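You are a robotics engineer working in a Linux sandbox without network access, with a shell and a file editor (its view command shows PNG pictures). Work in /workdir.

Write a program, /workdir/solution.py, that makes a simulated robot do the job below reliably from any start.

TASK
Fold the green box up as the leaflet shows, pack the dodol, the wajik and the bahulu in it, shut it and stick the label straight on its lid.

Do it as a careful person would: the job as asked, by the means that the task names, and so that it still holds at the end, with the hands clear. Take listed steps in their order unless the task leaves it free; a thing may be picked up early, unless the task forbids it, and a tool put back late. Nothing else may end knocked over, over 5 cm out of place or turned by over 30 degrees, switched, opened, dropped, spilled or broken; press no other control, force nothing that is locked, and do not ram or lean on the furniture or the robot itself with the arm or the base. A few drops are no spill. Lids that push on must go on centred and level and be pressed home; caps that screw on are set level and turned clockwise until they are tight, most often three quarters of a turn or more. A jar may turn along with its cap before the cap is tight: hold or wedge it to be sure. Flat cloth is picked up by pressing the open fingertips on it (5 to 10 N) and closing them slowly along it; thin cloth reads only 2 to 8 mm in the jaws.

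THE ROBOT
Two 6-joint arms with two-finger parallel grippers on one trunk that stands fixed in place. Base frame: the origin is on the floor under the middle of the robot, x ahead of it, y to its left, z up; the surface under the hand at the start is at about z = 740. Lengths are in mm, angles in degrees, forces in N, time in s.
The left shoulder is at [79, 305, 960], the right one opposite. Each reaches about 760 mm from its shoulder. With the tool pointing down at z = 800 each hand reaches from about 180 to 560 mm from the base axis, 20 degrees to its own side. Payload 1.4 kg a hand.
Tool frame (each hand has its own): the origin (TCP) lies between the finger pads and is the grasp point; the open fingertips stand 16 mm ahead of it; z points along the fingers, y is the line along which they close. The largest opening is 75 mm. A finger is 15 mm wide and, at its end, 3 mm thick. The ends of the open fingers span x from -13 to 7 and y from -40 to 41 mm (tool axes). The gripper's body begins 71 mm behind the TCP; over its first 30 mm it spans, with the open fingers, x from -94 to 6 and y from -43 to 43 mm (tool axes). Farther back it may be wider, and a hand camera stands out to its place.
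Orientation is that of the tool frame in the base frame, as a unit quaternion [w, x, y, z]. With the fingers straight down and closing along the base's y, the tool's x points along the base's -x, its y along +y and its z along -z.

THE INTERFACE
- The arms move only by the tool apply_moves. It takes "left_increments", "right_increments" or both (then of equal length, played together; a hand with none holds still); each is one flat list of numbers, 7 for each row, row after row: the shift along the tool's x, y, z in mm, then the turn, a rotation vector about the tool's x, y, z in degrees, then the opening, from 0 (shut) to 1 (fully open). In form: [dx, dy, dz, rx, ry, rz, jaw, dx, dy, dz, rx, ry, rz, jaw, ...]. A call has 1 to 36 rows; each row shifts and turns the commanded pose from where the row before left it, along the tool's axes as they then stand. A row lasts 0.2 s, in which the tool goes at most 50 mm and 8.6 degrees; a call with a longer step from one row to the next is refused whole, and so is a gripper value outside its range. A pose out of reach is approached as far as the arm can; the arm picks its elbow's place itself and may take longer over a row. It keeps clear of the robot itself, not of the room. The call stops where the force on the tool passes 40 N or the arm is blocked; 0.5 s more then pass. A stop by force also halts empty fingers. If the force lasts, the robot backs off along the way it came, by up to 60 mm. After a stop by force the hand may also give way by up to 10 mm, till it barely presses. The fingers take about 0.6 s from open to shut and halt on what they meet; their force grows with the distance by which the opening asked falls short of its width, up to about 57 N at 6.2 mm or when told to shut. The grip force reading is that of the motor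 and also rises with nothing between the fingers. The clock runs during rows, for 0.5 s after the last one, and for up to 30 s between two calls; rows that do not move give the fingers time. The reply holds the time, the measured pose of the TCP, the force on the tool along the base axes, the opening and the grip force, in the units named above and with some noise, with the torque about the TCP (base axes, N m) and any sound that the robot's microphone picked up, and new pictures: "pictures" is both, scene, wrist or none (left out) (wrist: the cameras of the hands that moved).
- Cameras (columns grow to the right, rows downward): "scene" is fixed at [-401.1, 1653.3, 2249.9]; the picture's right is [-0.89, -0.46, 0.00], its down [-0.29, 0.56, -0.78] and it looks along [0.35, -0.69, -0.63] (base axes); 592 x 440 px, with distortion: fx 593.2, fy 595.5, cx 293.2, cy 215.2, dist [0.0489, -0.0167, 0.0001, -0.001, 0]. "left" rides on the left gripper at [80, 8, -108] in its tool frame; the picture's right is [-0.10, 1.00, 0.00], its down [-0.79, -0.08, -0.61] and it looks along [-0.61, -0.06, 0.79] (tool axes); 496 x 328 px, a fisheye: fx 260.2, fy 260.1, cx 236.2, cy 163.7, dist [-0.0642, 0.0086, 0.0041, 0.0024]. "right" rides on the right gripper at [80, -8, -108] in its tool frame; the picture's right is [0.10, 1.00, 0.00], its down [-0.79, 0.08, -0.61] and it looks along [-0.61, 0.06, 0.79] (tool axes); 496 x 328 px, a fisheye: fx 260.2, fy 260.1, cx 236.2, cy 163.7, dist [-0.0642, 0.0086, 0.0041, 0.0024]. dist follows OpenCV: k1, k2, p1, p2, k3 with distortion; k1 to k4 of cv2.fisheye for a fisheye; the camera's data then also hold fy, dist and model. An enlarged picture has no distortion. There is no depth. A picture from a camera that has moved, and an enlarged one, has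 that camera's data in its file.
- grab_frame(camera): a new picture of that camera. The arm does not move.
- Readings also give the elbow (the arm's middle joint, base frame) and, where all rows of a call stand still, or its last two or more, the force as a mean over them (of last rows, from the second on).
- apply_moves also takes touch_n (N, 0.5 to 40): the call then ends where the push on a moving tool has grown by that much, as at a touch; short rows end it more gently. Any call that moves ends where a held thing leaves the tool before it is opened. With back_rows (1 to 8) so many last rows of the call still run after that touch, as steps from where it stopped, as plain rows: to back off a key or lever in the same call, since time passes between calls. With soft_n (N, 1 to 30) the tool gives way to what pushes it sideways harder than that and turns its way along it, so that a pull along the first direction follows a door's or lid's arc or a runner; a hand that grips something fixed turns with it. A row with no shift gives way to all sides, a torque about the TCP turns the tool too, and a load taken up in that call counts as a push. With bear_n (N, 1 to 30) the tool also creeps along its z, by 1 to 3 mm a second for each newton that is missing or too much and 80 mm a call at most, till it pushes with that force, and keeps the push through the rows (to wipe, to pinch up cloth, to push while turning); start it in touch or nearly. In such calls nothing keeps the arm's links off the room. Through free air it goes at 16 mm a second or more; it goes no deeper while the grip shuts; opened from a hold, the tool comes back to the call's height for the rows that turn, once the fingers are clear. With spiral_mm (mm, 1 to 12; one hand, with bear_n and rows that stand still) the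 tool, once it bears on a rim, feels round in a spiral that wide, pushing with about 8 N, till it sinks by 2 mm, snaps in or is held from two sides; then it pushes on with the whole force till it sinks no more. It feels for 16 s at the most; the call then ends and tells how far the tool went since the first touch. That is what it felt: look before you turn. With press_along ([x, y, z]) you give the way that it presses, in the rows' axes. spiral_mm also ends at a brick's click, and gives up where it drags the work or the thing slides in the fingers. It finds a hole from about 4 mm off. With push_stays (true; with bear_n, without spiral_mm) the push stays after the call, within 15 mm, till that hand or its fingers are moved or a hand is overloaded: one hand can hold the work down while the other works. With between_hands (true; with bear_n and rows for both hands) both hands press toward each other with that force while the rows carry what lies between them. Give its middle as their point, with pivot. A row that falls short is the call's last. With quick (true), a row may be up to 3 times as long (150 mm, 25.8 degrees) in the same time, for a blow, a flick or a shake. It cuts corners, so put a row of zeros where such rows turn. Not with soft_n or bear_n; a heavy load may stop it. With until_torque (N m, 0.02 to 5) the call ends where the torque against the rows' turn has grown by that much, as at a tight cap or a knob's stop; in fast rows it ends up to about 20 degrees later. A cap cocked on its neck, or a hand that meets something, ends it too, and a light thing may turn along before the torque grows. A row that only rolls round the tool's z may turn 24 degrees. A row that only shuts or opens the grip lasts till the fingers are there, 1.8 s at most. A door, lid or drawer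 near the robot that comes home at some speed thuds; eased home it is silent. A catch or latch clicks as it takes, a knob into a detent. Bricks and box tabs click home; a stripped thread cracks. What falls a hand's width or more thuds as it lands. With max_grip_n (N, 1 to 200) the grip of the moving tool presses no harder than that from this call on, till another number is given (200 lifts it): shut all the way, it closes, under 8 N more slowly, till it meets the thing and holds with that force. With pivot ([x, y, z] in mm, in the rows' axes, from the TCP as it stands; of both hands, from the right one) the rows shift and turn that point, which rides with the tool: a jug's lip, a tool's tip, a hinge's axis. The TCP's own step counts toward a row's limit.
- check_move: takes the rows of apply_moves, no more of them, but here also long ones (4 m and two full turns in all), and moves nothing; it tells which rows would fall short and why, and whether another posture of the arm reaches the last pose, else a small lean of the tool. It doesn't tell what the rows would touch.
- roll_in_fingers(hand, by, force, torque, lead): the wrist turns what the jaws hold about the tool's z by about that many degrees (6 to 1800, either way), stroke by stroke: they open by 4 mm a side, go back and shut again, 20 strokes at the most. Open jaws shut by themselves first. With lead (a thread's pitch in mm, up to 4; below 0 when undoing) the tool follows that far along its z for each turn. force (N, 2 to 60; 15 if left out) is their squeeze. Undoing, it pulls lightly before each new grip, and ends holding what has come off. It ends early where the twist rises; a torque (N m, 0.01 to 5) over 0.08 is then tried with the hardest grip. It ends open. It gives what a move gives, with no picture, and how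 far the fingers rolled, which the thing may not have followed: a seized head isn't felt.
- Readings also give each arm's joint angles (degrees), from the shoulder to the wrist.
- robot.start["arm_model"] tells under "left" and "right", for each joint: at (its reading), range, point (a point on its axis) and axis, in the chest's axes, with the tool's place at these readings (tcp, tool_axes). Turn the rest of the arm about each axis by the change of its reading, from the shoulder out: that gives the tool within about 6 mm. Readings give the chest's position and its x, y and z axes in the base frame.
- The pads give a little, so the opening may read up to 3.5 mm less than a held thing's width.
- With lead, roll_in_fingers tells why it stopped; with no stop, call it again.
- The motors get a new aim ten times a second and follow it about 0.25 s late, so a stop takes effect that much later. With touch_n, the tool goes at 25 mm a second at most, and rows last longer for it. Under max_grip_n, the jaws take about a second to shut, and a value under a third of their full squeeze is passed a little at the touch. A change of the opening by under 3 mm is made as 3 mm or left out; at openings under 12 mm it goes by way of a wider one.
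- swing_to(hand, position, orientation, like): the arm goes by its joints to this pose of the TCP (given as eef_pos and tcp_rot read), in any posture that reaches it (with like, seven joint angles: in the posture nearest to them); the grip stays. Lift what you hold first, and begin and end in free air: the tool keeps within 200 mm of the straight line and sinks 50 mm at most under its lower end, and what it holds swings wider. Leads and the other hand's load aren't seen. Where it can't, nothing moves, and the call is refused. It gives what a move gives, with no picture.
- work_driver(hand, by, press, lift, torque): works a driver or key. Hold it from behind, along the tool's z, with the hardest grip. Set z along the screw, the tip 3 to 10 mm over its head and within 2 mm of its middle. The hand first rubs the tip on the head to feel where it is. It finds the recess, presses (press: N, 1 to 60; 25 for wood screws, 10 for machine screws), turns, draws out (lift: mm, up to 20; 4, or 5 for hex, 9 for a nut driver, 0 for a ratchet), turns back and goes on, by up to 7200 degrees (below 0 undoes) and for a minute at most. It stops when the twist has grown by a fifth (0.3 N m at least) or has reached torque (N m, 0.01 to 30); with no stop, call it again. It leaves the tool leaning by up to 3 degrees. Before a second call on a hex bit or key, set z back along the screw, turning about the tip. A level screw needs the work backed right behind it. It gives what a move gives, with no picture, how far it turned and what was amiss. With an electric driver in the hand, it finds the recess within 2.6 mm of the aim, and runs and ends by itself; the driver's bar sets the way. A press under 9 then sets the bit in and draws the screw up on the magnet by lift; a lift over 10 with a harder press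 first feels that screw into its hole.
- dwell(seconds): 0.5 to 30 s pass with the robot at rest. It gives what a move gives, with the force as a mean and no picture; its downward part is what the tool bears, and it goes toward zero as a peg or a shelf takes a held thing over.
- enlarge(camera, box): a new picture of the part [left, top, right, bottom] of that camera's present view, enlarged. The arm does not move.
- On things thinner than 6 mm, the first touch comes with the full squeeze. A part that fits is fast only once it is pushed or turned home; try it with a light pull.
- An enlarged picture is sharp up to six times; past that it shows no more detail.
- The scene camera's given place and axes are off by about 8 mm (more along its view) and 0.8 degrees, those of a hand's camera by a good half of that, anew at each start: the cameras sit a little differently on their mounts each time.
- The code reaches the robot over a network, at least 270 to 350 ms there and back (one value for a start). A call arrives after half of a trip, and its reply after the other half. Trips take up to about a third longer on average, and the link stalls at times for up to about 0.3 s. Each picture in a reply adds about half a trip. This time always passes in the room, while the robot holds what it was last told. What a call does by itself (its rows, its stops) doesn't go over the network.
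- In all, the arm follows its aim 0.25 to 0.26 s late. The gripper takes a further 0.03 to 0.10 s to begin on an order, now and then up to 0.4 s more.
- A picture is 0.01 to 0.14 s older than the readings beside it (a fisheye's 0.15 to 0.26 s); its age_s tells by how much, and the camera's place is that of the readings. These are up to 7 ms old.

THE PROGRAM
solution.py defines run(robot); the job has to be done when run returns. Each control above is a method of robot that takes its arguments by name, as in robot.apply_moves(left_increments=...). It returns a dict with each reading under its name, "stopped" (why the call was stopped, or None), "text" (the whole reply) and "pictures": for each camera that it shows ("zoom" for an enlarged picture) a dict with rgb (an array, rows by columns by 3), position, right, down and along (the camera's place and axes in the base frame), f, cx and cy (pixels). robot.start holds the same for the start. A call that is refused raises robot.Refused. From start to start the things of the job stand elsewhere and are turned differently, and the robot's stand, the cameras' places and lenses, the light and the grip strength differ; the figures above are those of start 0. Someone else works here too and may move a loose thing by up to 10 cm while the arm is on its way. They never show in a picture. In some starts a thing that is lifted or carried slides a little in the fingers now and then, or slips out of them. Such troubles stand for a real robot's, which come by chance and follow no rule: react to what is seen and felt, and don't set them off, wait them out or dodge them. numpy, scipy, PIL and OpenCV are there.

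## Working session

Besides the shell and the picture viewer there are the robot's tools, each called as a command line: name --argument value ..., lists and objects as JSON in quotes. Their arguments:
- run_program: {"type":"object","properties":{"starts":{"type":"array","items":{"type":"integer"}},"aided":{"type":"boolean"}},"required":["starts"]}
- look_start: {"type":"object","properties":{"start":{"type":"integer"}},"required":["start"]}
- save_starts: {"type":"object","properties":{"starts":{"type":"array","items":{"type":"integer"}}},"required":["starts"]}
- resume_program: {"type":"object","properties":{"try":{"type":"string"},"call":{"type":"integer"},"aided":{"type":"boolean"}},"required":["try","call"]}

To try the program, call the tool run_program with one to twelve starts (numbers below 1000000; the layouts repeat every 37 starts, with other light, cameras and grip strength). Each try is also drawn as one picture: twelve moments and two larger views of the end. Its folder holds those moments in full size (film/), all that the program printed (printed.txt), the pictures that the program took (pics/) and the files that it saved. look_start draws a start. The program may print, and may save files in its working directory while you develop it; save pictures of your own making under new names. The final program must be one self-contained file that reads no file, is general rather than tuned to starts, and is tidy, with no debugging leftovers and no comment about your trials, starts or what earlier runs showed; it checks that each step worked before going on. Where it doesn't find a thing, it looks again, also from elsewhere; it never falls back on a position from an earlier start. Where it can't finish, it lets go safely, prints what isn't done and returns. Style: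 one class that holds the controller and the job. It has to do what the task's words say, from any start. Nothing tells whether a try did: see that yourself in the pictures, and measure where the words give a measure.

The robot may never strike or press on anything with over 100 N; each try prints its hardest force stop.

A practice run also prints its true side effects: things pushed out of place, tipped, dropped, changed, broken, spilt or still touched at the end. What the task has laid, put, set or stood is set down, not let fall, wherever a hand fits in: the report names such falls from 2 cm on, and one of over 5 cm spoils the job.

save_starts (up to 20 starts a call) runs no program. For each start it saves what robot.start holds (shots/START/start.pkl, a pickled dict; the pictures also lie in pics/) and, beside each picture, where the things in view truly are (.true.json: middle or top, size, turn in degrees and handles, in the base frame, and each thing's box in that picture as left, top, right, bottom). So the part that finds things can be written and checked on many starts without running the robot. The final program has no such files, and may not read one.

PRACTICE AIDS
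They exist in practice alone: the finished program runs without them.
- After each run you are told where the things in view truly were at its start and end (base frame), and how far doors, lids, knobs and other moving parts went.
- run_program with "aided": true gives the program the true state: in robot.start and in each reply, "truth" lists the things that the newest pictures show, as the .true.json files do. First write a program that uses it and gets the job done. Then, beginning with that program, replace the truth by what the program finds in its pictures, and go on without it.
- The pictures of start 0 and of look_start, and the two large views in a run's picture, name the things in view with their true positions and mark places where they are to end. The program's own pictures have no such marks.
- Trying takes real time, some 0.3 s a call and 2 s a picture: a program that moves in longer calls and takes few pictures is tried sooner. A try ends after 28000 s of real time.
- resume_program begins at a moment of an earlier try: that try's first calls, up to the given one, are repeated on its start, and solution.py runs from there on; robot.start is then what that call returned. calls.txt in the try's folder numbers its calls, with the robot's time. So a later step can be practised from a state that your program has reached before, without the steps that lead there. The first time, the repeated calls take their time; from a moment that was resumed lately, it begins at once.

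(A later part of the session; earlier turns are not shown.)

```bash
cd /workdir; for r in 030 031 032 033 034; do echo "== $r"; grep -E '^\[' runs/${r}_start13/out.txt | sed -E 's/ z\[[^]]*\]//; s/ B[-0-9,]+//; s/front=[0-9.]+ back=[0-9.]+ //; s/  */ /g' | cut -c1-150 | head -44; done
```

```text
== 030
[240] over tip[-96.2 19.1 50.4] lag 17 F[-0.9 -0.9 2.2] w66.2 g0 lo=79.8 lt=9.0 li=105.1
[241] down tip[-89.8 22.1 40.3] lag 26 F[-1.3 -2.1 8.5] w21.1 g15 lo=90.3 lt=30.2 li=124.4
[242] lean tip[-90.1 32.5 32. ] lag 7 F[-0.1 -3. 2.4] w24.6 g5 lo=90.2 lt=35.0 li=122.4
[244] touch tip[-90. 39. 27.2] lag 68 F[ 0.2 -5.3 12. ] w23.4 g8 lo=90.1 lt=37.9 li=122.3
[245] shut tip[-92.7 35.4 25.7] lag 75 F[-1.6 -7.6 16.8] w19.6 g12 lo=90.2 lt=43.1 li=122.2
[246] open tip[-94.6 35.7 24.9] lag 85 F[-2.3 -7.9 17.8] w14.8 g24 lo=90.4 lt=47.1 li=123.7
[247] f16 tip[-94.8 35.9 24.7] lag 85 F[ -1.6 -11. 20. ] w14.1 g15 lo=90.4 lt=49.0 li=122.9
[249] f18 tip[-94.2 38.3 24.7] lag 96 F[-1. -8.3 19. ] w12.0 g7 lo=90.4 lt=53.0 li=121.8
[250] held tip[-94.8 38.5 24.5] lag 96 F[-0. -8.1 20.4] w11.3 g4 lo=90.4 lt=55.6 li=120.5
[251] f20 tip[-96.9 35.4 23.2] lag 103 F[ -3.6 -12.6 24. ] w8.5 g34 lo=90.4 lt=60.2 li=119.4
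[252] held tip[-95.4 35.9 23.2] lag 104 F[ 1.5 -8.7 22.4] w12.9 g1 lo=89.9 lt=61.8 li=113.6
[253] f22 tip[-96.1 34.8 22.2] lag 112 F[ -0.1 -10.3 26.8] w12.9 g1 lo=89.9 lt=64.2 li=111.7
[254] held tip[-96.1 34.9 21.9] lag 112 F[ 1.5 -10.4 25.3] w12.7 g0 lo=89.7 lt=67.9 li=108.3
[255] f24 tip[-96.3 35.2 21.6] lag 122 F[ 1.8 -10.8 27.2] w12.9 g0 lo=89.6 lt=69.7 li=106.5
[256] held tip[-96.3 35.3 21.6] lag 122 F[ 0.3 -9.7 26.8] w12.9 g0 lo=89.6 lt=69.8 li=106.5
[257] f26 tip[-96.5 34.5 19.1] lag 129 F[ 2. -10.5 29. ] w12.9 g0 lo=89.6 lt=69.8 li=106.5
[258] held tip[-96.6 34.1 17.7] lag 127 F[ 1.3 -9.4 26.7] w12.9 g1 lo=89.6 lt=69.8 li=106.5
[259] f28 tip[-96.7 32.6 16.2] lag 135 F[ 0.3 -9.4 29.4] w12.9 g1 lo=89.6 lt=69.8 li=106.5
[260] held tip[-96.7 32.7 16.2] lag 135 F[ 1.7 -10.2 29.9] w12.9 g0 lo=89.6 lt=69.8 li=106.5
[261] f30 tip[-96.8 32.1 15.2] lag 144 F[ 0.6 -12.7 32.1] w12.9 g0 lo=89.6 lt=69.8 li=106.5
[262] held tip[-96.6 32.4 15.3] lag 144 F[ 0.9 -10.8 30.6] w12.9 g1 lo=89.6 lt=69.9 li=106.5
[263] f32 tip[-97.4 37.7 25. ] lag 0 F[ 0.7 -0.3 1.9] w12.9 g1 lo=89.7 lt=67.1 li=109.1
[264] up tip[-97.6 29.9 26.4] lag 28 F[ 0.9 0.5 -1.7] w12.9 g1 lo=89.8 lt=65.3 li=110.7
[265] tap50 tip[-96.6 31.6 19.2] lag 67 F[-1.9 -4.5 16. ] w12.7 g1 lo=89.7 lt=69.8 li=106.9
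[266] up tip[-97.4 27.9 24.5] lag 27 F[ 0.3 0.3 -1.4] w12.9 g1 lo=89.8 lt=65.6 li=110.5
[267] tap70 tip[-98.7 31.7 19.2] lag 66 F[-1.3 -5.1 15.4] w12.9 g1 lo=89.7 lt=70.0 li=106.6
[268] up tip[-97.2 28.3 24.3] lag 22 F[ 1.2 2.6 -1.1] w12.9 g1 lo=89.8 lt=65.9 li=110.1
[269] tap90 tip[-99. 29.8 18.5] lag 64 F[-0.2 -5.9 17.7] w12.7 g0 lo=89.7 lt=70.0 li=106.5
[270] leave tip[-95.8 27.6 74.6] lag 33 F[-1. 0.6 -1.2] w30.0 g1 lo=85.6 lt=45.4 li=88.5
== 031
[240] over tip[-95.9 19.4 50.9] lag 18 F[-0.4 0.2 1.4] w66.2 g0 lo=89.7 lt=8.6 li=100.9
[241] down tip[-89.6 22.6 43. ] lag 28 F[-0.7 -2.3 8.5] w21.1 g13 lo=90.4 lt=26.6 li=125.1
[242] lean tip[-89.5 37.7 40.5] lag 7 F[-0.8 -3. 6.3] w23.1 g8 lo=90.3 lt=29.8 li=123.9
[243] touch tip[-89.8 44.9 35.4] lag 73 F[-0.2 -5.9 13.8] w23.0 g7 lo=90.2 lt=33.8 li=123.0
[244] shut tip[-92.9 40.3 29.6] lag 95 F[ -3.4 -10. 18.9] w16.9 g24 lo=90.3 lt=43.0 li=123.6
[245] light tip[-90.7 37.9 25.5] lag 93 F[-1.1 -9.6 16.7] w22.3 g8 lo=90.0 lt=41.6 li=120.5
[246] f24 tip[-90.9 36.3 23.2] lag 138 F[ 2. -9.8 26.9] w21.6 g4 lo=90.0 lt=44.2 li=119.6
[247] held tip[-92.6 36.4 22.6] lag 137 F[ 0.9 -10.3 26.7] w17.9 g5 lo=90.2 lt=47.1 li=120.9
[248] f28 tip[-94.8 34.3 16.7] lag 152 F[ 1.9 -11.1 28.4] w13.0 g5 lo=90.4 lt=52.4 li=121.6
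[249] held tip[-96.3 34.3 16.2] lag 151 F[ 1.6 -8.4 27.8] w9.8 g4 lo=90.4 lt=58.3 li=120.1
[250] g2 tip[-96.4 34.3 16.1] lag 151 F[ 1.4 -8.6 27.5] w9.7 g2 lo=90.4 lt=59.4 li=119.5
[251] g12 tip[-96.7 34.6 16.1] lag 151 F[ 0.4 -9.9 29. ] w8.5 g30 lo=90.4 lt=59.8 li=119.7
[252] g2 tip[-96.7 34.6 16.1] lag 151 F[ 0.9 -9.2 28.3] w8.5 g30 lo=90.4 lt=59.9 li=119.7
[253] open tip[-95.1 34.9 16.2] lag 152 F[ 2.4 -8. 27.1] w13.6 g0 lo=89.9 lt=61.0 li=113.6
[254] held tip[-95.1 35. 16.1] lag 152 F[ 2.3 -7.5 27.1] w13.6 g0 lo=89.8 lt=62.8 li=112.0
[255] g5 tip[-96.6 35.3 15.9] lag 152 F[ 0.7 -10.2 28.8] w8.7 g30 lo=90.3 lt=64.5 li=115.3
[256] held tip[-96.6 35.4 16. ] lag 152 F[ 1.2 -9.3 28.5] w8.7 g30 lo=90.3 lt=64.5 li=115.3
[257] w9 tip[-96.6 35.7 15.6] lag 152 F[ 1.8 -10.7 29.1] w8.5 g56 lo=90.2 lt=67.2 li=112.7
[258] held tip[-96.6 35.8 15.6] lag 152 F[ 0.7 -8.3 28.5] w8.5 g56 lo=90.2 lt=67.2 li=112.8
[259] f31 tip[-96.5 34.8 14.7] lag 166 F[-0.6 -9. 30.1] w8.5 g55 lo=90.2 lt=67.1 li=112.8
[260] held tip[-96.6 34.9 14.6] lag 166 F[-0.6 -9.4 31.6] w8.5 g56 lo=90.2 lt=67.1 li=112.8
[261] after tip[-96.6 34.9 14.6] lag 166 F[ 1.3 -9.3 30.4] w8.5 g56 lo=90.2 lt=67.1 li=112.8
[262] leave tip[-93.7 35.8 105.1] lag 17 F[-0.3 -1.3 -0.8] w29.5 g0 lo=50.1 lt=39.3 li=71.6
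[265] end tip[-93.5 36.3 106.5] lag 15 F[-0.1 -1. -0.9] w29.5 g0 lo=50.0 lt=39.3 li=71.6
== 032
[240] over tip[-94.4 18.8 49.8] lag 17 F[-0.4 -1.9 2.1] w66.2 g0 lo=79.3 lt=8.9 li=104.9
[242] down tip[-86.7 27.2 51.4] lag 38 F[-0.6 -2.6 9.6] w19.2 g5 lo=90.4 lt=17.4 li=127.9
[243] lean tip[-90. 44.3 44. ] lag 8 F[-0.6 -4. 5.2] w22.5 g5 lo=90.4 lt=26.1 li=125.4
[244] shut tip[-93.6 45.6 42.5] lag 17 F[-4. -7.3 7.2] w15.0 g35 lo=90.4 lt=39.5 li=124.6
[245] shut tip[-94.7 45.4 39.5] lag 18 F[-2.8 -5. 6.1] w11.3 g35 lo=90.5 lt=48.4 li=124.2
[246] out tip[-93.6 43.6 34.7] lag 35 F[ 2.7 -2.9 1.1] w22.3 g1 lo=90.1 lt=39.3 li=121.5
[247] touch tip[-92. 47.6 26.9] lag 83 F[ 3.5 -2.1 10.3] w22.3 g2 lo=90.1 lt=41.8 li=121.0
[248] f14 tip[-91.7 47.5 26.4] lag 102 F[ 5.3 -5.1 14.8] w22.0 g1 lo=90.0 lt=43.3 li=119.8
[249] held tip[-91.8 47.6 26.3] lag 102 F[ 4.3 -5.5 15.6] w21.8 g0 lo=89.9 lt=45.4 li=118.3
[250] f18 tip[-91.7 47.7 25.9] lag 124 F[ 4.6 -5.8 19.5] w21.7 g0 lo=89.9 lt=46.4 li=117.4
[251] held tip[-91.7 47.7 25.8] lag 124 F[ 4.5 -4.5 19. ] w21.6 g0 lo=89.7 lt=49.0 li=115.0
[252] f21 tip[-91.7 47.2 25. ] lag 139 F[ 5.3 -7.4 22. ] w21.6 g0 lo=89.7 lt=50.6 li=113.5
[253] held tip[-91.5 47.3 24.8] lag 139 F[ 4.4 -5.8 20.7] w21.6 g0 lo=89.4 lt=55.3 li=109.0
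[254] f24 tip[-91.4 50.5 28.9] lag 5 F[ 0.9 -0. 0.6] w22.0 g1 lo=89.4 lt=55.8 li=107.8
[255] held tip[-91.7 47.9 28.7] lag 5 F[ 0.4 -0.8 1.6] w22.0 g0 lo=89.5 lt=52.5 li=110.7
[256] f27 tip[-93.5 48.8 28.4] lag 6 F[-0.5 -2.1 4. ] w22.0 g1 lo=89.5 lt=53.2 li=110.0
[257] held tip[-92.2 48.2 28.5] lag 6 F[ 0.5 -1.6 1. ] w21.8 g0 lo=89.5 lt=53.1 li=110.2
[258] f30 tip[-93.5 47.9 27.4] lag 6 F[-1.4 -1.7 2.2] w22.0 g1 lo=89.6 lt=51.5 li=111.7
[259] held tip[-92. 47.4 27.4] lag 7 F[-0.7 -3.6 2.5] w21.8 g0 lo=89.6 lt=51.5 li=111.8
[260] w18 tip[-91.9 47.3 27.5] lag 0 F[ 0.5 -1.5 0.9] w16.4 g2 lo=90.3 lt=47.8 li=121.3
[261] held tip[-91.9 47.4 27.4] lag 0 F[ 0.1 -1.9 0.6] w16.4 g2 lo=90.3 lt=48.0 li=121.2
[262] w14 tip[-91.4 47.4 27.6] lag 1 F[-0.2 -0.3 2. ] w13.2 g3 lo=90.4 lt=52.6 li=120.8
[263] held tip[-91.4 47.4 27.5] lag 1 F[-0. -1.6 1.5] w13.0 g2 lo=90.4 lt=53.2 li=120.5
[264] w24 tip[-91.4 47.9 27.8] lag 1 F[ 0.2 -1.6 2.6] w23.9 g0 lo=89.5 lt=47.3 li=113.5
[265] held tip[-91.4 48. 27.7] lag 1 F[-0.4 -1.9 1.3] w24.1 g1 lo=89.5 lt=47.3 li=113.5
[267] w10 tip[-92.8 48.1 28. ] lag 1 F[1.5 0.7 0.3] w8.3 g45 lo=90.4 lt=56.8 li=122.6
[268] held tip[-92.9 48.1 28. ] lag 1 F[ 0.4 -0.1 1. ] w8.3 g47 lo=90.4 lt=57.0 li=122.4
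[269] w18 tip[-91.9 48.6 28.6] lag 2 F[-0.1 -0.1 0.3] w18.3 g0 lo=89.9 lt=50.3 li=117.1
[270] held tip[-91.9 48.6 28.6] lag 2 F[-0.3 0.6 0.3] w18.3 g1 lo=89.9 lt=50.3 li=117.1
[271] after tip[-91.9 48.6 28.6] lag 2 F[0.8 0.7 0.2] w18.3 g1 lo=89.9 lt=50.3 li=117.1
[272] leave tip[-94.7 42.2 108.7] lag 14 F[ 0.2 -1.7 -0.4] w30.2 g0 lo=50.0 lt=31.5 li=73.4
[275] end tip[-93. 42.4 110. ] lag 12 F[ 0.1 -0.5 -0.2] w30.2 g0 lo=49.4 lt=31.5 li=73.2
== 033
[240] over tip[-94.7 18.6 50.1] lag 17 F[0.3 0.8 3. ] w66.2 g0 lo=79.7 lt=9.0 li=104.9
[241] down tip[-81.7 24. 56.6] lag 43 F[-2.2 -5. 14.6] w29.7 g52 lo=94.5 lt=-8.0 li=121.1
[242] lean tip[-83.5 61.3 64.3] lag 33 F[-0.8 -0.9 5.6] w24.9 g3 lo=93.0 lt=3.8 li=112.0
[243] shut tip[-88. 66.7 65.8] lag 50 F[ 0.3 -1.7 5.6] w0.0 g43 lo=66.6 lt=6.1 li=105.9
[244] loose tip[-85.9 66.6 63.1] lag 49 F[ 0.7 -3. 5.7] w13.2 g0 lo=64.4 lt=5.6 li=106.6
[245] touch tip[-84.2 77.8 71.9] lag 2 F[0. 0.2 1.2] w13.0 g0 lo=64.3 lt=4.7 li=97.9
[246] press tip[-83.4 72.2 64.1] lag 4 F[-1. -0.5 0.5] w13.0 g0 lo=63.6 lt=5.8 li=103.7
[247] held tip[-83.2 71. 62.2] lag 2 F[-0.6 -1.2 2.1] w13.0 g0 lo=62.8 lt=5.9 li=105.8
[248] held tip[-83.1 71.1 62. ] lag 2 F[ 0.4 -1.7 1. ] w13.0 g0 lo=62.8 lt=5.9 li=105.9
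[249] held tip[-83.1 71.1 62. ] lag 2 F[ 0. -0.9 0.6] w13.0 g0 lo=62.8 lt=5.9 li=105.9
[250] w9.5 tip[-82.3 71. 62.3] lag 2 F[-0.7 -0.6 0.9] w9.9 g0 lo=61.6 lt=5.9 li=106.3
[251] held tip[-82.3 71.1 62.3] lag 2 F[-0.3 -1.5 0.7] w9.9 g0 lo=61.6 lt=5.9 li=106.2
[252] w13 tip[-82.9 71.1 62.1] lag 2 F[-0.1 -1.2 -0.3] w13.0 g0 lo=62.3 lt=5.9 li=106.0
[253] held tip[-82.9 71.3 62.2] lag 2 F[-0.6 -0.6 0.6] w13.0 g0 lo=62.3 lt=5.9 li=105.9
[254] w9.5 tip[-82.7 71.2 62.2] lag 2 F[-0.6 -0.3 0.8] w9.9 g0 lo=61.1 lt=5.9 li=106.3
[255] held tip[-82.7 71.3 62.2] lag 2 F[ 0.1 -0.3 0.6] w9.9 g0 lo=61.1 lt=5.9 li=106.3
[256] w14 tip[-82.5 71.3 62.1] lag 2 F[ 0.3 -0.8 0.1] w14.0 g0 lo=61.9 lt=5.9 li=106.0
[257] held tip[-82.5 71.3 62.1] lag 2 F[-0.2 -0.7 0.7] w14.0 g0 lo=61.9 lt=5.9 li=106.0
[258] w10.5 tip[-82.4 71.5 62.1] lag 2 F[ 0.3 -0.6 0.9] w9.9 g0 lo=60.5 lt=6.0 li=106.4
[259] held tip[-82.4 71.5 62.1] lag 2 F[ 0.3 -1.1 0.8] w9.9 g0 lo=60.5 lt=6.0 li=106.4
[260] w14 tip[-82.4 71.5 62.1] lag 2 F[-1. 0.5 2. ] w14.0 g0 lo=61.3 lt=5.9 li=106.1
[261] held tip[-82.4 71.5 62. ] lag 2 F[0.8 0.5 0.8] w14.0 g0 lo=61.3 lt=5.9 li=106.1
[262] w9 tip[-82.5 71.7 62.3] lag 2 F[-0.2 -0.2 0.2] w8.1 g0 lo=59.5 lt=6.0 li=106.5
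[263] held tip[-82.4 71.8 62.3] lag 2 F[ 0.2 -0.9 0.5] w8.0 g0 lo=59.5 lt=6.0 li=106.5
[264] out-4 tip[-77.9 76.2 62.8] lag 4 F[-0.8 -1.4 1.6] w8.0 g0 lo=62.6 lt=5.6 li=104.2
[265] held tip[-77.7 75.7 61.7] lag 3 F[-0.4 -0.4 0.5] w8.0 g0 lo=62.3 lt=5.7 li=105.2
[266] out4 tip[-81.2 76.3 63.2] lag 5 F[-0.5 -1.3 1.5] w8.0 g0 lo=61.9 lt=5.7 li=103.6
[267] held tip[-81.3 74.7 61. ] lag 3 F[ 0.3 -1.3 1.2] w8.0 g0 lo=61.2 lt=5.9 li=105.9
[268] out-4 tip[-77.7 77.2 62.2] lag 4 F[-1.1 -1.4 2.3] w8.0 g0 lo=62.0 lt=5.7 li=104.0
[269] held tip[-77.9 76. 60.5] lag 2 F[-1.6 -1. 1. ] w8.0 g0 lo=61.4 lt=5.8 li=105.7
[270] out0 tip[-79.3 77. 63. ] lag 4 F[ 0.2 -1.2 0.7] w8.0 g0 lo=61.4 lt=5.7 li=103.5
[271] held tip[-79.5 75.3 60.8] lag 2 F[-0.4 -1.8 2.1] w8.0 g0 lo=60.6 lt=5.9 li=106.0
[274] seen tip[-79.5 75.2 60.7] lag 2 F[ 0.5 -1.9 1.5] w8.0 g0 lo=60.6 lt=5.9 li=106.0
[275] after tip[-79.5 75.3 60.7] lag 2 F[ 0. -1.6 1.2] w8.0 g0 lo=60.6 lt=5.9 li=106.0
[276] leave tip[-95.3 39.1 98.3] lag 24 F[ 0.5 1.2 -1.2] w30.0 g0 lo=60.6 lt=1.5 li=66.0
[279] end tip[-96.2 39.6 99.1] lag 23 F[-0.1 -0.9 -1. ] w30.0 g0 lo=51.9 lt=1.5 li=66.0
== 034
[241] over tip[-96.4 35.2 49.9] lag 12 F[-0.8 -1.2 2.6] w66.2 g0 lo=81.9 lt=8.9 li=106.3
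[242] down tip[-74.2 40.3 47.5] lag 67 F[-5.1 -8.7 14.7] w43.5 g14 lo=94.5 lt=3.9 li=115.8
[243] squeeze tip[-92.8 44.2 46. ] lag 37 F[-3.4 -4.9 11.1] w17.4 g39 lo=90.4 lt=32.6 li=124.5
[244] shut tip[-94.4 42.4 40.1] lag 26 F[-2.7 -5.3 8.3] w15.5 g44 lo=90.4 lt=39.8 li=124.0
[245] shut tip[-94.9 41.2 38.5] lag 25 F[-3.7 -5.8 7.3] w13.6 g42 lo=90.4 lt=44.2 li=124.0
[246] shut tip[-95.3 41.7 38.6] lag 25 F[-2.6 -4.4 6.7] w11.6 g39 lo=90.4 lt=47.9 li=124.1
[247] loose tip[-94. 41.3 37.8] lag 25 F[-2.7 -5.9 5.2] w14.1 g17 lo=90.4 lt=44.7 li=123.4
[248] touch tip[-95.3 43.5 32.6] lag 65 F[-1.5 -6.9 12.7] w13.4 g9 lo=90.4 lt=49.2 li=122.2
[251] press tip[-93.6 45.6 18.2] lag 135 F[ 0.8 -4.2 23.5] w12.5 g5 lo=90.4 lt=53.4 li=121.3
[252] held tip[-94. 45.6 18. ] lag 135 F[ 2.2 -4.2 23.5] w11.9 g2 lo=90.3 lt=55.7 li=120.0
[253] held tip[-94.2 45.7 17.9] lag 135 F[ 2.4 -4.2 23.2] w11.8 g1 lo=90.2 lt=57.8 li=118.4
[254] held tip[-94.2 45.8 17.8] lag 135 F[ 2.6 -4.1 22.6] w11.8 g0 lo=90.1 lt=59.9 li=116.6
[255] w9.5 tip[-94.2 45.5 17.4] lag 134 F[ 3.9 -2.6 21.5] w11.8 g2 lo=90.0 lt=63.5 li=113.0
[256] held tip[-95.4 45.8 17. ] lag 134 F[-0.2 -7.6 23.7] w9.1 g10 lo=89.9 lt=70.0 li=110.0
[257] w13 tip[-94.6 46.2 16.8] lag 134 F[ 1.4 -5.9 24.7] w11.5 g8 lo=89.9 lt=69.5 li=107.4
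[258] held tip[-94.8 46.3 16.8] lag 134 F[ 0.9 -4.5 24.1] w11.2 g7 lo=89.8 lt=69.6 li=107.7
[259] w9.5 tip[-96.2 50. 21.7] lag 4 F[ 0.8 0.8 -0.3] w8.5 g51 lo=90.0 lt=68.2 li=111.8
[260] held tip[-95.9 49.1 20.7] lag 3 F[ 0.1 0.6 -0.8] w8.4 g51 lo=90.0 lt=68.3 li=111.7
[261] w14 tip[-95.8 48.8 20.7] lag 1 F[-0.1 0.1 0.4] w12.5 g1 lo=89.9 lt=62.3 li=113.8
[262] held tip[-95.8 48.8 20.6] lag 1 F[ 0.6 -0.7 1. ] w12.5 g1 lo=89.9 lt=62.3 li=113.8
[263] w10.5 tip[-93.9 48.5 20.3] lag 3 F[-0.1 -1.7 1.1] w12.7 g3 lo=90.0 lt=61.0 li=115.2
[264] held tip[-94.8 48.8 20.9] lag 2 F[-0.5 -0.3 0.7] w10.8 g1 lo=90.2 lt=61.3 li=116.5
[265] w14 tip[-94.9 48.9 21. ] lag 2 F[ 0.1 0.4 -0.1] w13.9 g1 lo=89.9 lt=60.0 li=114.4
[266] held tip[-94.9 48.9 21. ] lag 2 F[ 0.1 -0.1 -0. ] w13.9 g0 lo=89.9 lt=60.0 li=114.4
[267] w9 tip[-95.8 49. 21. ] lag 1 F[ 0.5 -0.1 0.7] w12.9 g0 lo=90.0 lt=60.7 li=115.0
[268] held tip[-97.6 49. 20.5] lag 2 F[-0.6 0.2 0.8] w8.3 g53 lo=90.3 lt=62.5 li=117.3
[269] out-4 tip[-94.4 46.2 17.4] lag 125 F[-0.1 5.2 19.1] w8.3 g53 lo=90.3 lt=62.5 li=117.3
[270] held tip[-94.7 45.3 16.9] lag 124 F[-2. 3.9 20.8] w8.3 g52 lo=90.3 lt=62.6 li=117.2
[271] out4 tip[-99.2 49.8 21. ] lag 5 F[-1.1 -1.1 4.8] w8.3 g53 lo=90.3 lt=62.7 li=117.1
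[272] held tip[-99.1 49.8 21.1] lag 5 F[-0.1 -0.3 2.2] w8.3 g53 lo=90.3 lt=62.7 li=117.1
[273] out-4 tip[-94.9 45.8 17.7] lag 125 F[-1.7 4.1 19.4] w8.3 g52 lo=90.3 lt=62.7 li=117.1
[274] held tip[-94.8 45.4 17.5] lag 125 F[-1.2 3.8 21. ] w8.3 g53 lo=90.3 lt=62.7 li=117.1
[275] out0 tip[-98.2 49.8 21.4] lag 4 F[-0.2 -0.3 2.2] w8.3 g52 lo=90.3 lt=62.8 li=117.0
[276] held tip[-97.9 49.8 21.5] lag 4 F[-0.1 0.5 3. ] w8.3 g53 lo=90.2 lt=62.8 li=117.0
[279] seen tip[-97.9 49.8 21.5] lag 4 F[ 0.3 -1. 2.2] w8.3 g53 lo=90.2 lt=62.8 li=117.0
[280] after tip[-98. 49.7 21.5] lag 4 F[0.3 0.8 1.2] w8.3 g52 lo=90.2 lt=62.8 li=117.0
[281] leave tip[-93.3 26.9 94.1] lag 23 F[-1.5 -0.4 -1.1] w30.4 g0 lo=83.9 lt=43.5 li=84.0
[284] end tip[-92.7 27.4 95. ] lag 22 F[ 0.1 -0.4 -1.5] w30.2 g0 lo=51.5 lt=39.2 li=73.2
```

```bash
cd /workdir; ./mk.sh x2; cd sim; cat > t2.py <<'E'
from tr import *
state, r, calls = pickle.load(open('/workdir/sim/out/run_start9/ck0.pkl', 'rb'))
print(r.B('floor')[:3,3], r.d.time, r.m.nq, r.m.ngeom)
for i in range(3):
    r.idle(.5); print(r.B('floor')[:3,3].round(1), r.d.ncon)
p, r = fresh(9, dict(pre6b, outer=52), (430,0,-100))
print(r.B('floor')[:3,3].round(1), dict(zip(r.cn, np.degrees(r.d.qpos[r.ca]).round())))
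E
timeout 200 python3 t2.py 2>&1 | tail -12; ls -la out/run_start9/ck0.pkl
```

```text
[311.  24. 740.] 91.67999999996773 67 61
[311.  24. 740.] 124
[311.  24. 740.] 124
[311.  24. 740.] 124
[424.9  -9.6 740. ] {'front': np.float64(78.0), 'back': np.float64(78.0), 'lid': np.float64(-1.0), 'tuck': np.float64(21.0), 'left front ear': np.float64(75.0), 'left back ear': np.float64(75.0), 'left outer': np.float64(47.0), 'left top': np.float64(8.0), 'left inner': np.float64(38.0), 'left wing': np.float64(-0.0), 'right front ear': np.float64(75.0), 'right back ear': np.float64(75.0), 'right outer': np.float64(47.0), 'right top': np.float64(8.0), 'right inner': np.float64(38.0), 'right wing': np.float64(-0.0)}
-rw-r--r-- 1 agent agent 5958147 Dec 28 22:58 out/run_start9/ck0.pkl
```

```bash
cd /workdir; cat ed.py; sed -i "s/r\['sound'\] = /r['heard'] = /" sim/sim.py; cat src/15_room.py
```

```text
def edit(f,*pairs):
    f='/workdir/'+(f if '/' in f else 'src/'+f); s=open(f).read()
    for a,b in pairs:
        if isinstance(a,tuple):
            i=s.index(a[0]); j=s.index(a[1],i) if a[1] else len(s); s=s[:i]+b+s[j:]
        else:
            assert a in s,(f,a); s=s.replace(a,b)
    open(f,'w').write(s)

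    # ---------------------------------------------------------------- clearance

    def build_gripper(self):
        """Balls (x, y, z, radius) that fill the shut fingers and the rest of the left hand."""
        finger, rim = [], []
        for depth in (2, 7, 13, 20, 28, 37, 47, 58, 70):
            r = np.interp(depth, (0, 28, 66), (1.5, 3.6, 11.5))
            back = -6.5 - 0.85 * depth + r
            row = np.linspace(back, 6.5 - r, 2 + int((6 - back) / max(2 * r, 11)))
            finger += [(x, r, -depth, r) for x in row]
            rim += [depth in (2, 37, 70) and x in (row[0], row[-1]) for x in row]
        palm = [(x, y, -96, 14) for x in (-80, -56, -32, -8) for y in (-30, -10, 10, 30)]
        rest = [(-44, 0, z, 31) for z in (-136, -161, -186)] + [(x, 5, -142, 7) for x in (0, 20, 40, 60)] + [(86, 8, -135, 16)]
        self.fingers = np.vstack([finger, np.array(finger) * (1, -1, 1, 1)])
        self.hand = np.vstack([self.fingers, palm, rest])
        self.radii = np.r_[self.hand[:, 3], 31, 29, 35, 35, [32] * 6]
        self.rim = np.flatnonzero(rim * 2 + [abs(ball[1]) > 20 for ball in palm] + [True] * (len(rest) + 9) + [False])

    def hand_balls(self, h, goal, jaw):
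        """Centres of the balls that fill a hand."""
        opening = np.sign(self.hand[:, 1]) * (np.arange(len(self.hand)) < len(self.fingers))
        return carry(goal, self.hand[:, :3] * (1, SIDE[h], 1)
                     + Y * (opening * SIDE[h] * np.asarray(jaw)[..., None] / 2)[..., None])

    def balls(self, h, q, jaw):
        """Centres of the balls that fill an arm, in its own reckoning."""
        tool, points, axes = self.chain(self.arms[h], q)
        wrist = carry(tool, (-44, 0, -183))
        out = unit(points[..., 4, :] - wrist)
        more = [wrist + out * 45, wrist + out * 68] + [points[..., 3, :] + axes[..., 3, :] * d for d in (12, -12)]
        more += [points[..., 3, :] + (points[..., 2, :] - points[..., 3, :]) * t for t in np.linspace(0.2, 1, 5)]
        more.append(points[..., 1, :])
        return np.concatenate([self.hand_balls(h, tool, jaw), np.stack(more, -2)], -2)

    def true_balls(self, h, q, jaw):
        a = self.arms[h]
        return carry(self.base(a, a.learnt), self.balls(h, q + a.learnt[:6] + a.learnt[18:] * self.torques(a, q), jaw))

    def body(self, h, q, jaw, push=0):
        """An arm's balls as the robot reckons them from its orders, and as they truly are."""
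        return np.stack([self.balls(h, q + push * (SOFTNESS + GIVE), jaw), self.true_balls(h, q, jaw)], -3)

    def stance(self, h):
        a = self.arms[h]
        return self.body(h, a.q, a.jaw, a.push)

    def slabs(self, angles=None, place=np.eye(4)):
        """The panels that stand off the table and the sweets in the box, as slabs (pose, low corner, high corner)."""
        return {**{name: (place @ fold, np.r_[panel.outline.min(0), 0] + 18 * Y * ("wing" in name),
                           np.r_[panel.outline.max(0), 2 * HALF_CARD])
                   for (name, panel), fold in zip(self.panels.items(), self.folded(angles).values())
                   if (panel.outline @ fold[2, :2]).max() + fold[2, 3] > 8},
                **{name: block(place @ spot, SWEET) for name, spot in self.packed.items()}}

    def box_slabs(self):
        return self.slabs(place=self.box) if self.box_places else {}

    def gap(self, centres, slabs, touch=()):
        """What balls have to spare from slabs. The fingers may come nearer, and may touch some."""
        is_finger = np.arange(centres.shape[-2]) < len(self.fingers)
        spare, gaps = self.radii[:len(is_finger)] + np.where(is_finger, 2, 7), np.full(centres.shape[:-2], 99.0)
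        for name, (place, low, high) in slabs.items():
            first = len(self.fingers) if name in touch else 0
            distance = box_distance(carry(inv(place), centres[..., first:, :]), low, high)
            gaps = np.minimum(gaps, (distance - spare[first:]).min(-1))
        return gaps

    def room(self, body, touch=()):
        """What an arm has to spare from the robot's trunk and mast, its own shoulder, the table and the things that stand about."""
        true, count = body[..., 1, :, :], len(self.fingers)
        trunk = (box_distance(body[..., self.rim, :], *PLATE) - self.radii[self.rim]).min(-1) - (25, 8)
        above = true[..., 2] - self.radii - TABLE
        table = np.minimum(above[..., count:].min(-1) - 7, np.where(above[..., :count].min(-1) < -4, -9, 99))
        hand, (elbow, shoulder) = self.rim[:-9], np.moveaxis(body[..., 0, -2:, None, :], -3, 0)
        offs, along = body[..., 0, hand, :] - shoulder, unit(elbow - shoulder)
        own = norm(offs - along * np.maximum(dot(offs, along), 0)[..., None]) - self.radii[hand] - 62
        return np.min([trunk.min(-1), table, own.min(-1), true[..., 0].min(-1, where=abs(true[..., 1]) < 90, initial=200) - 95,
                       self.gap(true, self.obstacles, touch)], 0)

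    def apart(self, one, other):
        """What two arms have to spare from each other."""
        p, q, radii = one[..., self.rim, :], other[..., self.rim, :], self.radii[self.rim]
        square = dot(p, p)[..., None] + dot(q, q)[..., None, :] - 2 * p @ np.swapaxes(q, -1, -2)
        return ((np.sqrt(np.maximum(square, 0)) - radii - radii[:, None]).min((-1, -2)) - (29, 12)).min(-1)

    def between(self, a, start, end, step=38):
        """Rows of joint angles that lead evenly from one posture to another."""
        poses = self.chain(a, np.linspace(start, end, 9))[0]
        steps = six(inv(poses[:-1]) @ poses[1:])
        count = int(8 * max(norm(steps[:, 3:]).max() / step, norm(steps[:, :3]).max() / 8)) + 1
        return np.linspace(start, end, count + 1)[1:]

    def route(self, h, goal, jaw):
        """Rows of joint angles that take a hand to a pose through free air, or None."""
        a, other = self.arms[h], self.stance(OTHER[h])
        slabs = self.box_slabs()
        end = self.motor_angles(h, goal)[0]

        def room(q):
            body = self.body(h, np.stack([q, q], 1), np.array([jaw, a.jaw]))
            true = body[..., 1, :, :]
            return np.min([self.room(body), self.apart(body, other), self.gap(true, slabs) - a.load,
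                           true[..., 2].min(-1) - TABLE - 12 - a.load], (0, 2))

        def tries():
            for ups in (0, 0), (0, 50), (50, 0), (50, 50), (50, 120), (120, 50), (120, 120), (200, 200):
                yield [shift(0, 0, up) @ p for p, up in zip((a.goal, goal), ups) if up]
            for height in 170, 220, 255, 290:
                yield [shift(0, 0, max(TABLE + height - p[2, 3], 10)) @ p for p in (a.goal, goal)]
            for back in 40, 90:
                yield [a.goal @ shift(0, 0, -back), goal @ shift(0, 0, -back)]
            for _ in range(150):
                ends = [[p @ shift(0, 0, -self.random.uniform(20, 110)), shift(0, 0, self.random.uniform(20, 70)) @ p][self.random.integers(2)]
                        for p in (a.goal, goal)]
                vias = shift(self.random.normal(0, 55, 3) + self.random.normal(0, 45, (2, 3)) + (0, 40 * SIDE[h], 70)) @ ends
                yield [p for p in (ends[0], *vias, ends[1]) if self.random.random() < 0.7]

        first, last = room(np.array([a.q, end]))
        best, best_spare = None, -99
        for k, vias in enumerate(tries()):
            stops, spare = self.motor_angles(h, np.array([*vias, goal]))
            if spare[:-1].min(initial=9) < 0:
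                continue
            path = np.vstack([self.between(a, p, q, 19) for p, q in zip([a.q, *stops], stops)])
            count = np.arange(len(path))
            spare = (room(path) - np.min([first + count * 1.5, last + count[::-1] * 1.5, 13.5 + 0 * count], 0)).min()
            if spare > best_spare:
                best, best_spare = stops, spare
            if best_spare > -1.5 - k / 13:
                return np.vstack([self.between(a, p, q) for p, q in zip([a.q, *best], best)])
        return None

    def travel(self, h, goal, jaw=None):
        a = self.arms[h]
        jaw = a.jaw if jaw is None else jaw
        path = self.route(h, goal, jaw)
        if path is None and self.park(h):
            path = self.route(h, goal, jaw)
        if path is None:
            raise Snag(f"the {h} hand has no free way")
        self.follow(h, path, goal, jaw)

    def follow(self, h, path, goal, jaw):
        a = self.arms[h]
        if a.adrift:
            self.anchor(h)
        a.goal, a.jaw, a.effort, a.push, orders = goal, jaw, np.zeros(7), np.zeros(6), []
        for q in path:
            a.q, a.sense = q, np.clip(a.sense + (q - a.q) / 0.25, -1, 1)
            orders.append(self.order(a))
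        self.send({h: orders})

    def park(self, h):
        """Takes a hand to its own side of the table, if there is a way. Tells whether it went."""
        a, goal = self.arms[h], pose(aimed(-Z, (-1, -0.3 * SIDE[h], 0)), (260, 420 * SIDE[h], 930))
        path = self.route(h, goal, a.jaw) if norm(a.goal[:3, 3] - goal[:3, 3]) > 40 else None
        if path is not None:
            self.follow(h, path, goal, a.jaw)
        return path is not None

    def reach(self, h, goal, jaw=None, body=None):
        """Brings a hand to a pose, with the other one out of the way of it and of its work."""
        jaw = self.arms[h].jaw if jaw is None else jaw
        body = self.body(h, self.motor_angles(h, goal)[0], jaw) if body is None else body
        if self.apart(body, self.stance(OTHER[h])).min() < 25 or self.route(h, goal, jaw) is None:
            self.park(OTHER[h])
        self.travel(h, goal, jaw)
```

```bash
cd /workdir; cat > /tmp/e1.py <<'E'
from ed import edit
edit('40_fold.py', (('    def roll_step(self, side):', '    def flap_steps('), '''    def roll_step(self, side):
        """One finger rolls the inner wall in and the other backs the outer wall. The hand leans along
        the wall so far that its palm then bears on the wall's top and presses the tabs home."""
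        name, outer = side + " inner", side + " outer"
        panel, fold, start = self.panels[name], self.flap_angle(name), self.angles[outer]
        lean, tilt = choices((44, 48, 52), (25, 15) if fold < 85 else (32, 26))
        turns = aimed(-Z * cos(lean[:, None]) + Y * sin(lean[:, None]), -Y)
        spot = Y * (RIDGE_SPOT - turns @ PALM * Y)

        def at(a, bent, radius, jaw, share, push=0, clear=0, up=0, finger=name, **more):
            angles = {outer: a, **self.flap_at(name, bent)}
            frame = self.folded(angles)[finger]
            point = carry(frame, self.panels[finger].hinge * X + panel.way * radius + spot)
            tip = np.array([6.3, SIDE[side] * (jaw / 2 if finger == outer else -jaw / 2 - 2.7 * (a + bent < 170)), 0])
            goal = placed(spin(panel.axis, -tilt * share) @ turns, point + panel.way * clear + Z * up, tip)
            return to(goal, jaw=jaw, angles=angles, at=tip, force=frame[:3, 2] * push, **more)

        def palm(up, jaw, down=0, **more):
            goal = placed(turns, panel.way * 95 + RIDGE_SPOT * Y + Z * (WALL + 5 + up), PALM)
            return to(goal, jaw=jaw, angles={outer: 90, **self.flap_at(name, 180), "front": 90}, at=PALM,
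                      force=0.3 * Y * max(down - 10, 0) - Z * down, **more)

        if fold < 85:
            above = at(start, fold, 31, 66, 1, clear=14, up=45)
            over = [at(start, fold, 31, 66, 1, clear=14), at((start + 84) / 2, fold + 6, 32, 66, 1, 0.6),
                    at(85, max(fold + 12, 58), 35, 66, 1, 1), at(89, max(fold + 16, 74), 39, 66, 1, 1.5), at(90, 92, 43, 62, 1, 1.5)]
        else:
            above = at(start, fold, 49, OPEN, 1, clear=22, up=45, finger=outer)
            over = [at(a, fold, 49, OPEN, 1, push, clear, finger=outer) for a, push, clear in ((start, 0, 22), (start, 1, 0), (72, 1, 0), (88, 1, 0))]
        down = [at(90, bent, radius, jaw, share, push, rows=3)
                for bent, radius, jaw, share, push in ((106, 46, 54, 1, 1.5), (120, 50, 50, 0.5, 2), (135, 54, 45, 0.2, 3), (144, 57, 41, 0, 4))
                if bent > min(fold, 110)]
        step = self.step(
            "roll " + side, self.roll, (lean - 44) / 2 + (tilt.max() - tilt) / 3, self.side_wall(side), True,
            above=[above], over=over, down=down + [to(rows=2)],
            squeeze=[at(90, 154, 54, 31, 0, 3, rows=2), at(90, 165, 50, 20, 0, 3, rows=2), palm(5, 0, 2, rows=5)],
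            press=[palm(2, LOOSE, 2, rows=4), palm(0, LOOSE, 8, rows=2), palm(0, LOOSE, RIDGE_PRESS, rows=4)],
            leave=[palm(0, LOOSE, rows=4), palm(4, 30, rows=2), palm(80, 30)])
        step.after, step.palm = {outer: 90, **self.flap_at(name, 180)}, palm
        step.mishaps = [{outer: 51, side + " top": top, name: 72} for top in (12, 35, 50)]
        return self.steadied(step, side)

    def roll(self, job):
        h, palm = job.hand, job.step.palm
        self.begin(job)
        self.hold(job)
        for phase in ("over", "down", "squeeze"):
            self.play(job, phase, max_grip_n=200)
        self.clicks = 0
        for _ in range(6):
            if self.width(h) > 9.5:
                wider = max(self.width(h) + 7, 18)
                self.play(job, [palm(0, wider, 3, rows=3), palm(0, wider, 11, rows=3), palm(0, 0, 8, rows=6)])
        if 7 < self.width(h) < 14:
            self.press_tabs(job)
        self.play(job, "leave")
        self.end(job)

    def press_tabs(self, job):
        """Presses the wall's top down till the tabs stand on the floor and its crease has set. The fingers then close just
        so far that the tabs are over their slots, since a squeeze would bind them, and the palm presses till they click."""
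        h, palm = job.hand, job.step.palm

        def press(jaw, *waits):
            for seconds in waits:
                force, lag = (RIDGE_PRESS, LONGEST_LAG) if seconds else (SHOVE, SHOVE_LAG)
                if not self.clicks:
                    with suppress(Snag):
                        self.play(job, [palm(0, jaw, force, lag=lag, rows=1 + 2 * (seconds > 0))], quick=not seconds)
                if seconds and not self.clicks:
                    self.wait(seconds)

        for attempt in range(9):
            jaw, light = SNUG + (0, -0.3, 0.3)[attempt % 3], (13, 9, 16)[attempt % 3]
            self.play(job, [palm(0, LOOSE, 6, rows=5)])
            press(LOOSE, *((10, 0, 6, 0, 6) if attempt % 4 == 0 else (3,)))
            self.clicks or self.play(job, [palm(0, LOOSE, light, rows=4), palm(0, jaw, light, rows=10)])
            if self.reply[h + "_gripper_force"] < 12 and self.width(h) < SNUG + 0.8:
                press(jaw, 6, 0, 5, 0, 3)
            if self.clicks:
                return

'''))
edit('01_const.py', ('FLAP_TIME, WALL_TIME, RIDGE_PRESS = 14, 18, 27.0\n', '''FLAP_TIME, WALL_TIME = 14, 18
# Pressing a rolled wall home: where along it the palm bears, the steady force and the brief one, and the jaws' openings.
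RIDGE_SPOT, RIDGE_PRESS, SHOVE, LOOSE, SNUG = -36.0, 27.0, 37.0, 14.5, 9.8
'''))
E
PYTHONPATH=. python3 /tmp/e1.py; ./mk.sh x2
cat > sim/s3.py <<'E'
from tr import *
states = dict(a=dict(pre6b, outer=50, front=80, back=80), b=dict(pre6, outer=50, top=39, inner=72, front=80, back=80))
for key in sys.argv[1]:
  for seed, place in enumerate(eval(sys.argv[2])):
    t=time.time(); p, r = fresh(9, states[key], place, seed); R = np.random.default_rng(seed)
    side = os.environ.get('SIDE', 'left'); job = p.arrange(p.roll_step(side), p.box)
    if not job: print(key, place, 'none'); continue
    log = []
    def play(job, phase, **o):
        if phase == 'over': job.place = job.place @ shift(*(R.normal(0, 2, 3)))
        prog.Dev.play(p, job, phase, **o)
        log.append(f"{phase if isinstance(phase, str) else ''} o{p.now(side + ' outer'):.0f} t{p.now(side + ' top'):.0f} i{p.now(side + ' inner'):.0f} e{p.now(side + ' front ear'):.0f},{p.now(side + ' back ear'):.0f} w{p.width(job.hand):.0f}")
    p.play = play
    if not os.environ.get('TABS'): p.press_tabs = lambda job: None
    b0 = prog.true_place(p)
    try: p.roll(job)
    except prog.Snag as e: log.append(str(e)[:30])
    print(key, place, job.hand, job.index, ' |'.join(log), 'clicks', p.clicks, (prog.true_place(p) - b0).round(), f'{time.time()-t:.0f}s', flush=True)
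keep(r)
E
cd sim; (TAG=a timeout 500 python3 s3.py a "[(430,0,-100),(465,-57,-102),(400,-30,-90),(420,40,-80)]" > /tmp/a.txt 2>&1 &  TAG=b timeout 500 python3 s3.py b "[(430,0,-100),(465,-57,-102),(400,-30,-90),(420,40,-80)]" > /tmp/b.txt 2>&1; wait); cat /tmp/a.txt /tmp/b.txt
```

```text
a (430, 0, -100) left 0 over o89 t16 i78 e89,89 w62 |down o90 t20 i123 e90,89 w41 |squeeze o90 t38 i141 e90,90 w8 |leave o49 t15 i79 e75,74 w30 clicks 0 [-0.  0.  1.] 10s
a (465, -57, -102) left 0 over o89 t17 i79 e89,89 w62 |down o90 t20 i123 e90,89 w41 |squeeze o90 t38 i140 e90,90 w8 |leave o49 t16 i79 e75,74 w30 clicks 0 [-0.  0.  1.] 11s
a (400, -30, -90) left 0 over o89 t17 i80 e89,89 w62 |down o90 t20 i124 e90,89 w41 |squeeze o90 t37 i141 e90,90 w8 |leave o49 t15 i78 e75,74 w30 clicks 0 [-1.  0.  1.] 13s
a (420, 40, -80) left 0 over o89 t17 i79 e89,89 w62 |down o90 t20 i123 e90,89 w41 |squeeze o90 t38 i141 e90,90 w8 |leave o49 t16 i78 e75,74 w30 clicks 0 [-3. -0.  3.] 11s
b (430, 0, -100) left 0 over o82 t39 i71 e87,87 w75 |down o89 t42 i109 e89,89 w41 |squeeze o90 t48 i132 e90,90 w8 |leave o49 t39 i74 e75,74 w30 clicks 0 [ 1.  0. -0.] 9s
b (465, -57, -102) none
b (400, -30, -90) none
b (420, 40, -80) none
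```

```bash
cd /workdir; cat feas.py; timeout 250 python3 feas.py 'dict(pre6,outer=50,top=39,inner=72)' 'p.roll_step("left")' | tail -30;  timeout 250 python3 feas.py 'dict(pre6b,outer=50)' 'p.roll_step("left")' | tail -30
```

```text
"""feas.py state 'step expr' [quick]: where a step can be done"""
import sys, builtins; args = sys.argv[1:]; sys.argv = sys.argv[:1]
exec(open('/workdir/dry.py').read().split("if __name__")[0]); P = builtins.print
exec(''.join(l for l in open('/workdir/sim/tr.py') if l.startswith('pre')))
def state(p, angles):
    for name, v in angles.items():
        name = name.replace('_', ' ')
        for m in [name] if name in p.angles else ['left ' + name, 'right ' + name]: p.angles[m] = v
def fmap(p, step, xs=(300, 380, 460), ys=(0, 120), yaws=range(-180, 180, 30)):
    t = time.time(); P(step.title, 'free variants', {h: int((step.gaps[h] > 0).sum()) for h in HANDS}, 'of', len(step.goals), 'best gap %.0f' % step.gaps['left'].max(), 'holders', len(p.holders(step).goals) if step.held else '')
    P('   x    y ', *['%4d' % w for w in yaws])
    for x in xs:
        for y in ys:
            row = []
            for w in yaws:
                j = p.arrange(step, planar(x, y, w)); row.append('%s%3d' % (j.hand[0], j.cost) if j else '   -' if any(p.variants(step, h, planar(x, y, w), 0, 12) for h in HANDS) else '   .')
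            P('%4d %4d ' % (x, y), *row)
    P('cpu %.0f' % (time.time() - t))
if __name__ == '__main__':
    p = load(9); p.obstacles = {}; state(p, eval(args[0]))
    for e in args[1:]: fmap(p, eval(e))
roll left free variants {'left': 6, 'right': 6} of 6 best gap 4 holders 54
   x    y  -180 -150 -120  -90  -60  -30    0   30   60   90  120  150
 300    0     -    -    -    .    .    .    .    .    .    .    .    .
 300  120     -    -    .    .    .    .    .    .    .    .    .    .
 380    0     . l-47 l-46    -    -    -    .    -    .    .    .    .
 380  120     .    - l-53    -    .    -    .    -    .    .    .    .
 460    0     . l-38 l-39    -    -    -    -    -    .    .    .    .
 460  120     .    - l-50    -    -    -    -    -    .    .    .    .
cpu 4
roll left free variants {'left': 6, 'right': 6} of 6 best gap 4 holders 31
   x    y  -180 -150 -120  -90  -60  -30    0   30   60   90  120  150
 300    0     -    -    -    .    .    .    .    .    .    .    .    .
 300  120     -    -    .    .    .    .    .    .    .    .    .    .
 380    0     . l-50 l-59 l-50    .    .    .    .    .    .    .    .
 380  120     .    - l-63 l-56    .    .    .    .    .    .    .    .
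 460    0     .    . l-62 l-50    -    -    -    -    .    .    .    .
 460  120     .    . l-63 l-57    -    -    -    -    .    .    .    .
cpu 3
```

```bash
cd /workdir; cat > /tmp/lag.py <<'E'
import sys; sys.argv=['x']
exec(open('/workdir/feas.py').read().split("if __name__ == '__main__':\n    p = load")[0])
p = load(9); p.obstacles = {}; state(p, dict(pre6b, outer=50)); step = p.roll_step('left'); a = p.arms['left']
for share in (0, .3, .5):
  P('share', share)
  for x in (340, 380, 420, 460, 500):
    out=[]
    for y in (-60, 0, 80):
      row=[]
      for w in (-140, -120, -100, -85):
        B = planar(x, y, w); j = p.arrange(step, B) if share == .3 else None
        way = step.phases['press'][-1]; g = B @ way['goal'][0]; q, spare = p.motor_angles('left', g)
        push = p.torques(a, q, B[:3,:3] @ (share*17*Y - 27*Z), PALM)
        d = p.chain(a, q + push*(SOFTNESS+GIVE))[0] @ shift(0,0,-TIP) - p.chain(a, q)[0] @ shift(0,0,-TIP)
        row.append('%3d%s' % (norm(d[:3,3]), '*' if j else ' ') if spare > 0 else '  . ')
      out.append(' '.join(row))
    P(x, ' | '.join(out))
E
timeout 300 python3 /tmp/lag.py
```

```text
share 0
340 158  147  128  108  | 144  137  121  103  | 128  126  116  102 
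380 168  158  139  120  | 154  148  133  116  | 138  136  127  113 
420 179  169  151  133  | 165  159  144  128  | 149  147  138  125 
460 191  181  164  146  | 177  171  157  141  | 161  159  150  137 
500 203  195  178  160  | 190  184  170  154  | 174  172  162  150 
share 0.3
340 125  113* 101   90* | 112  102*  91   81  |  98   91*  82   74 
380 136* 124* 111* 100  | 123* 113* 101*  91* | 109* 102*  92*  83*
420 148* 136* 122* 111* | 135* 125* 113* 102* | 122* 113* 103*  94*
460 162* 149* 135* 124* | 149* 138* 125* 114* | 135* 126* 115* 106*
500 176  163* 149* 137* | 163  152* 138* 128* | 150  141* 129* 119*
share 0.5
340 102   91   83   79  |  90   79   71   67  |  79   67   59   55 
380 114  102   93   88  | 102   90   80   76  |  91   79   69   64 
420 128  114  103   98  | 115  102   91   86  | 104   91   80   74 
460 142  127  116  110  | 130  115  104   98  | 119  105   93   86 
500 158  142  129  122  | 146  130  117  110  | 134  120  106   99 
```

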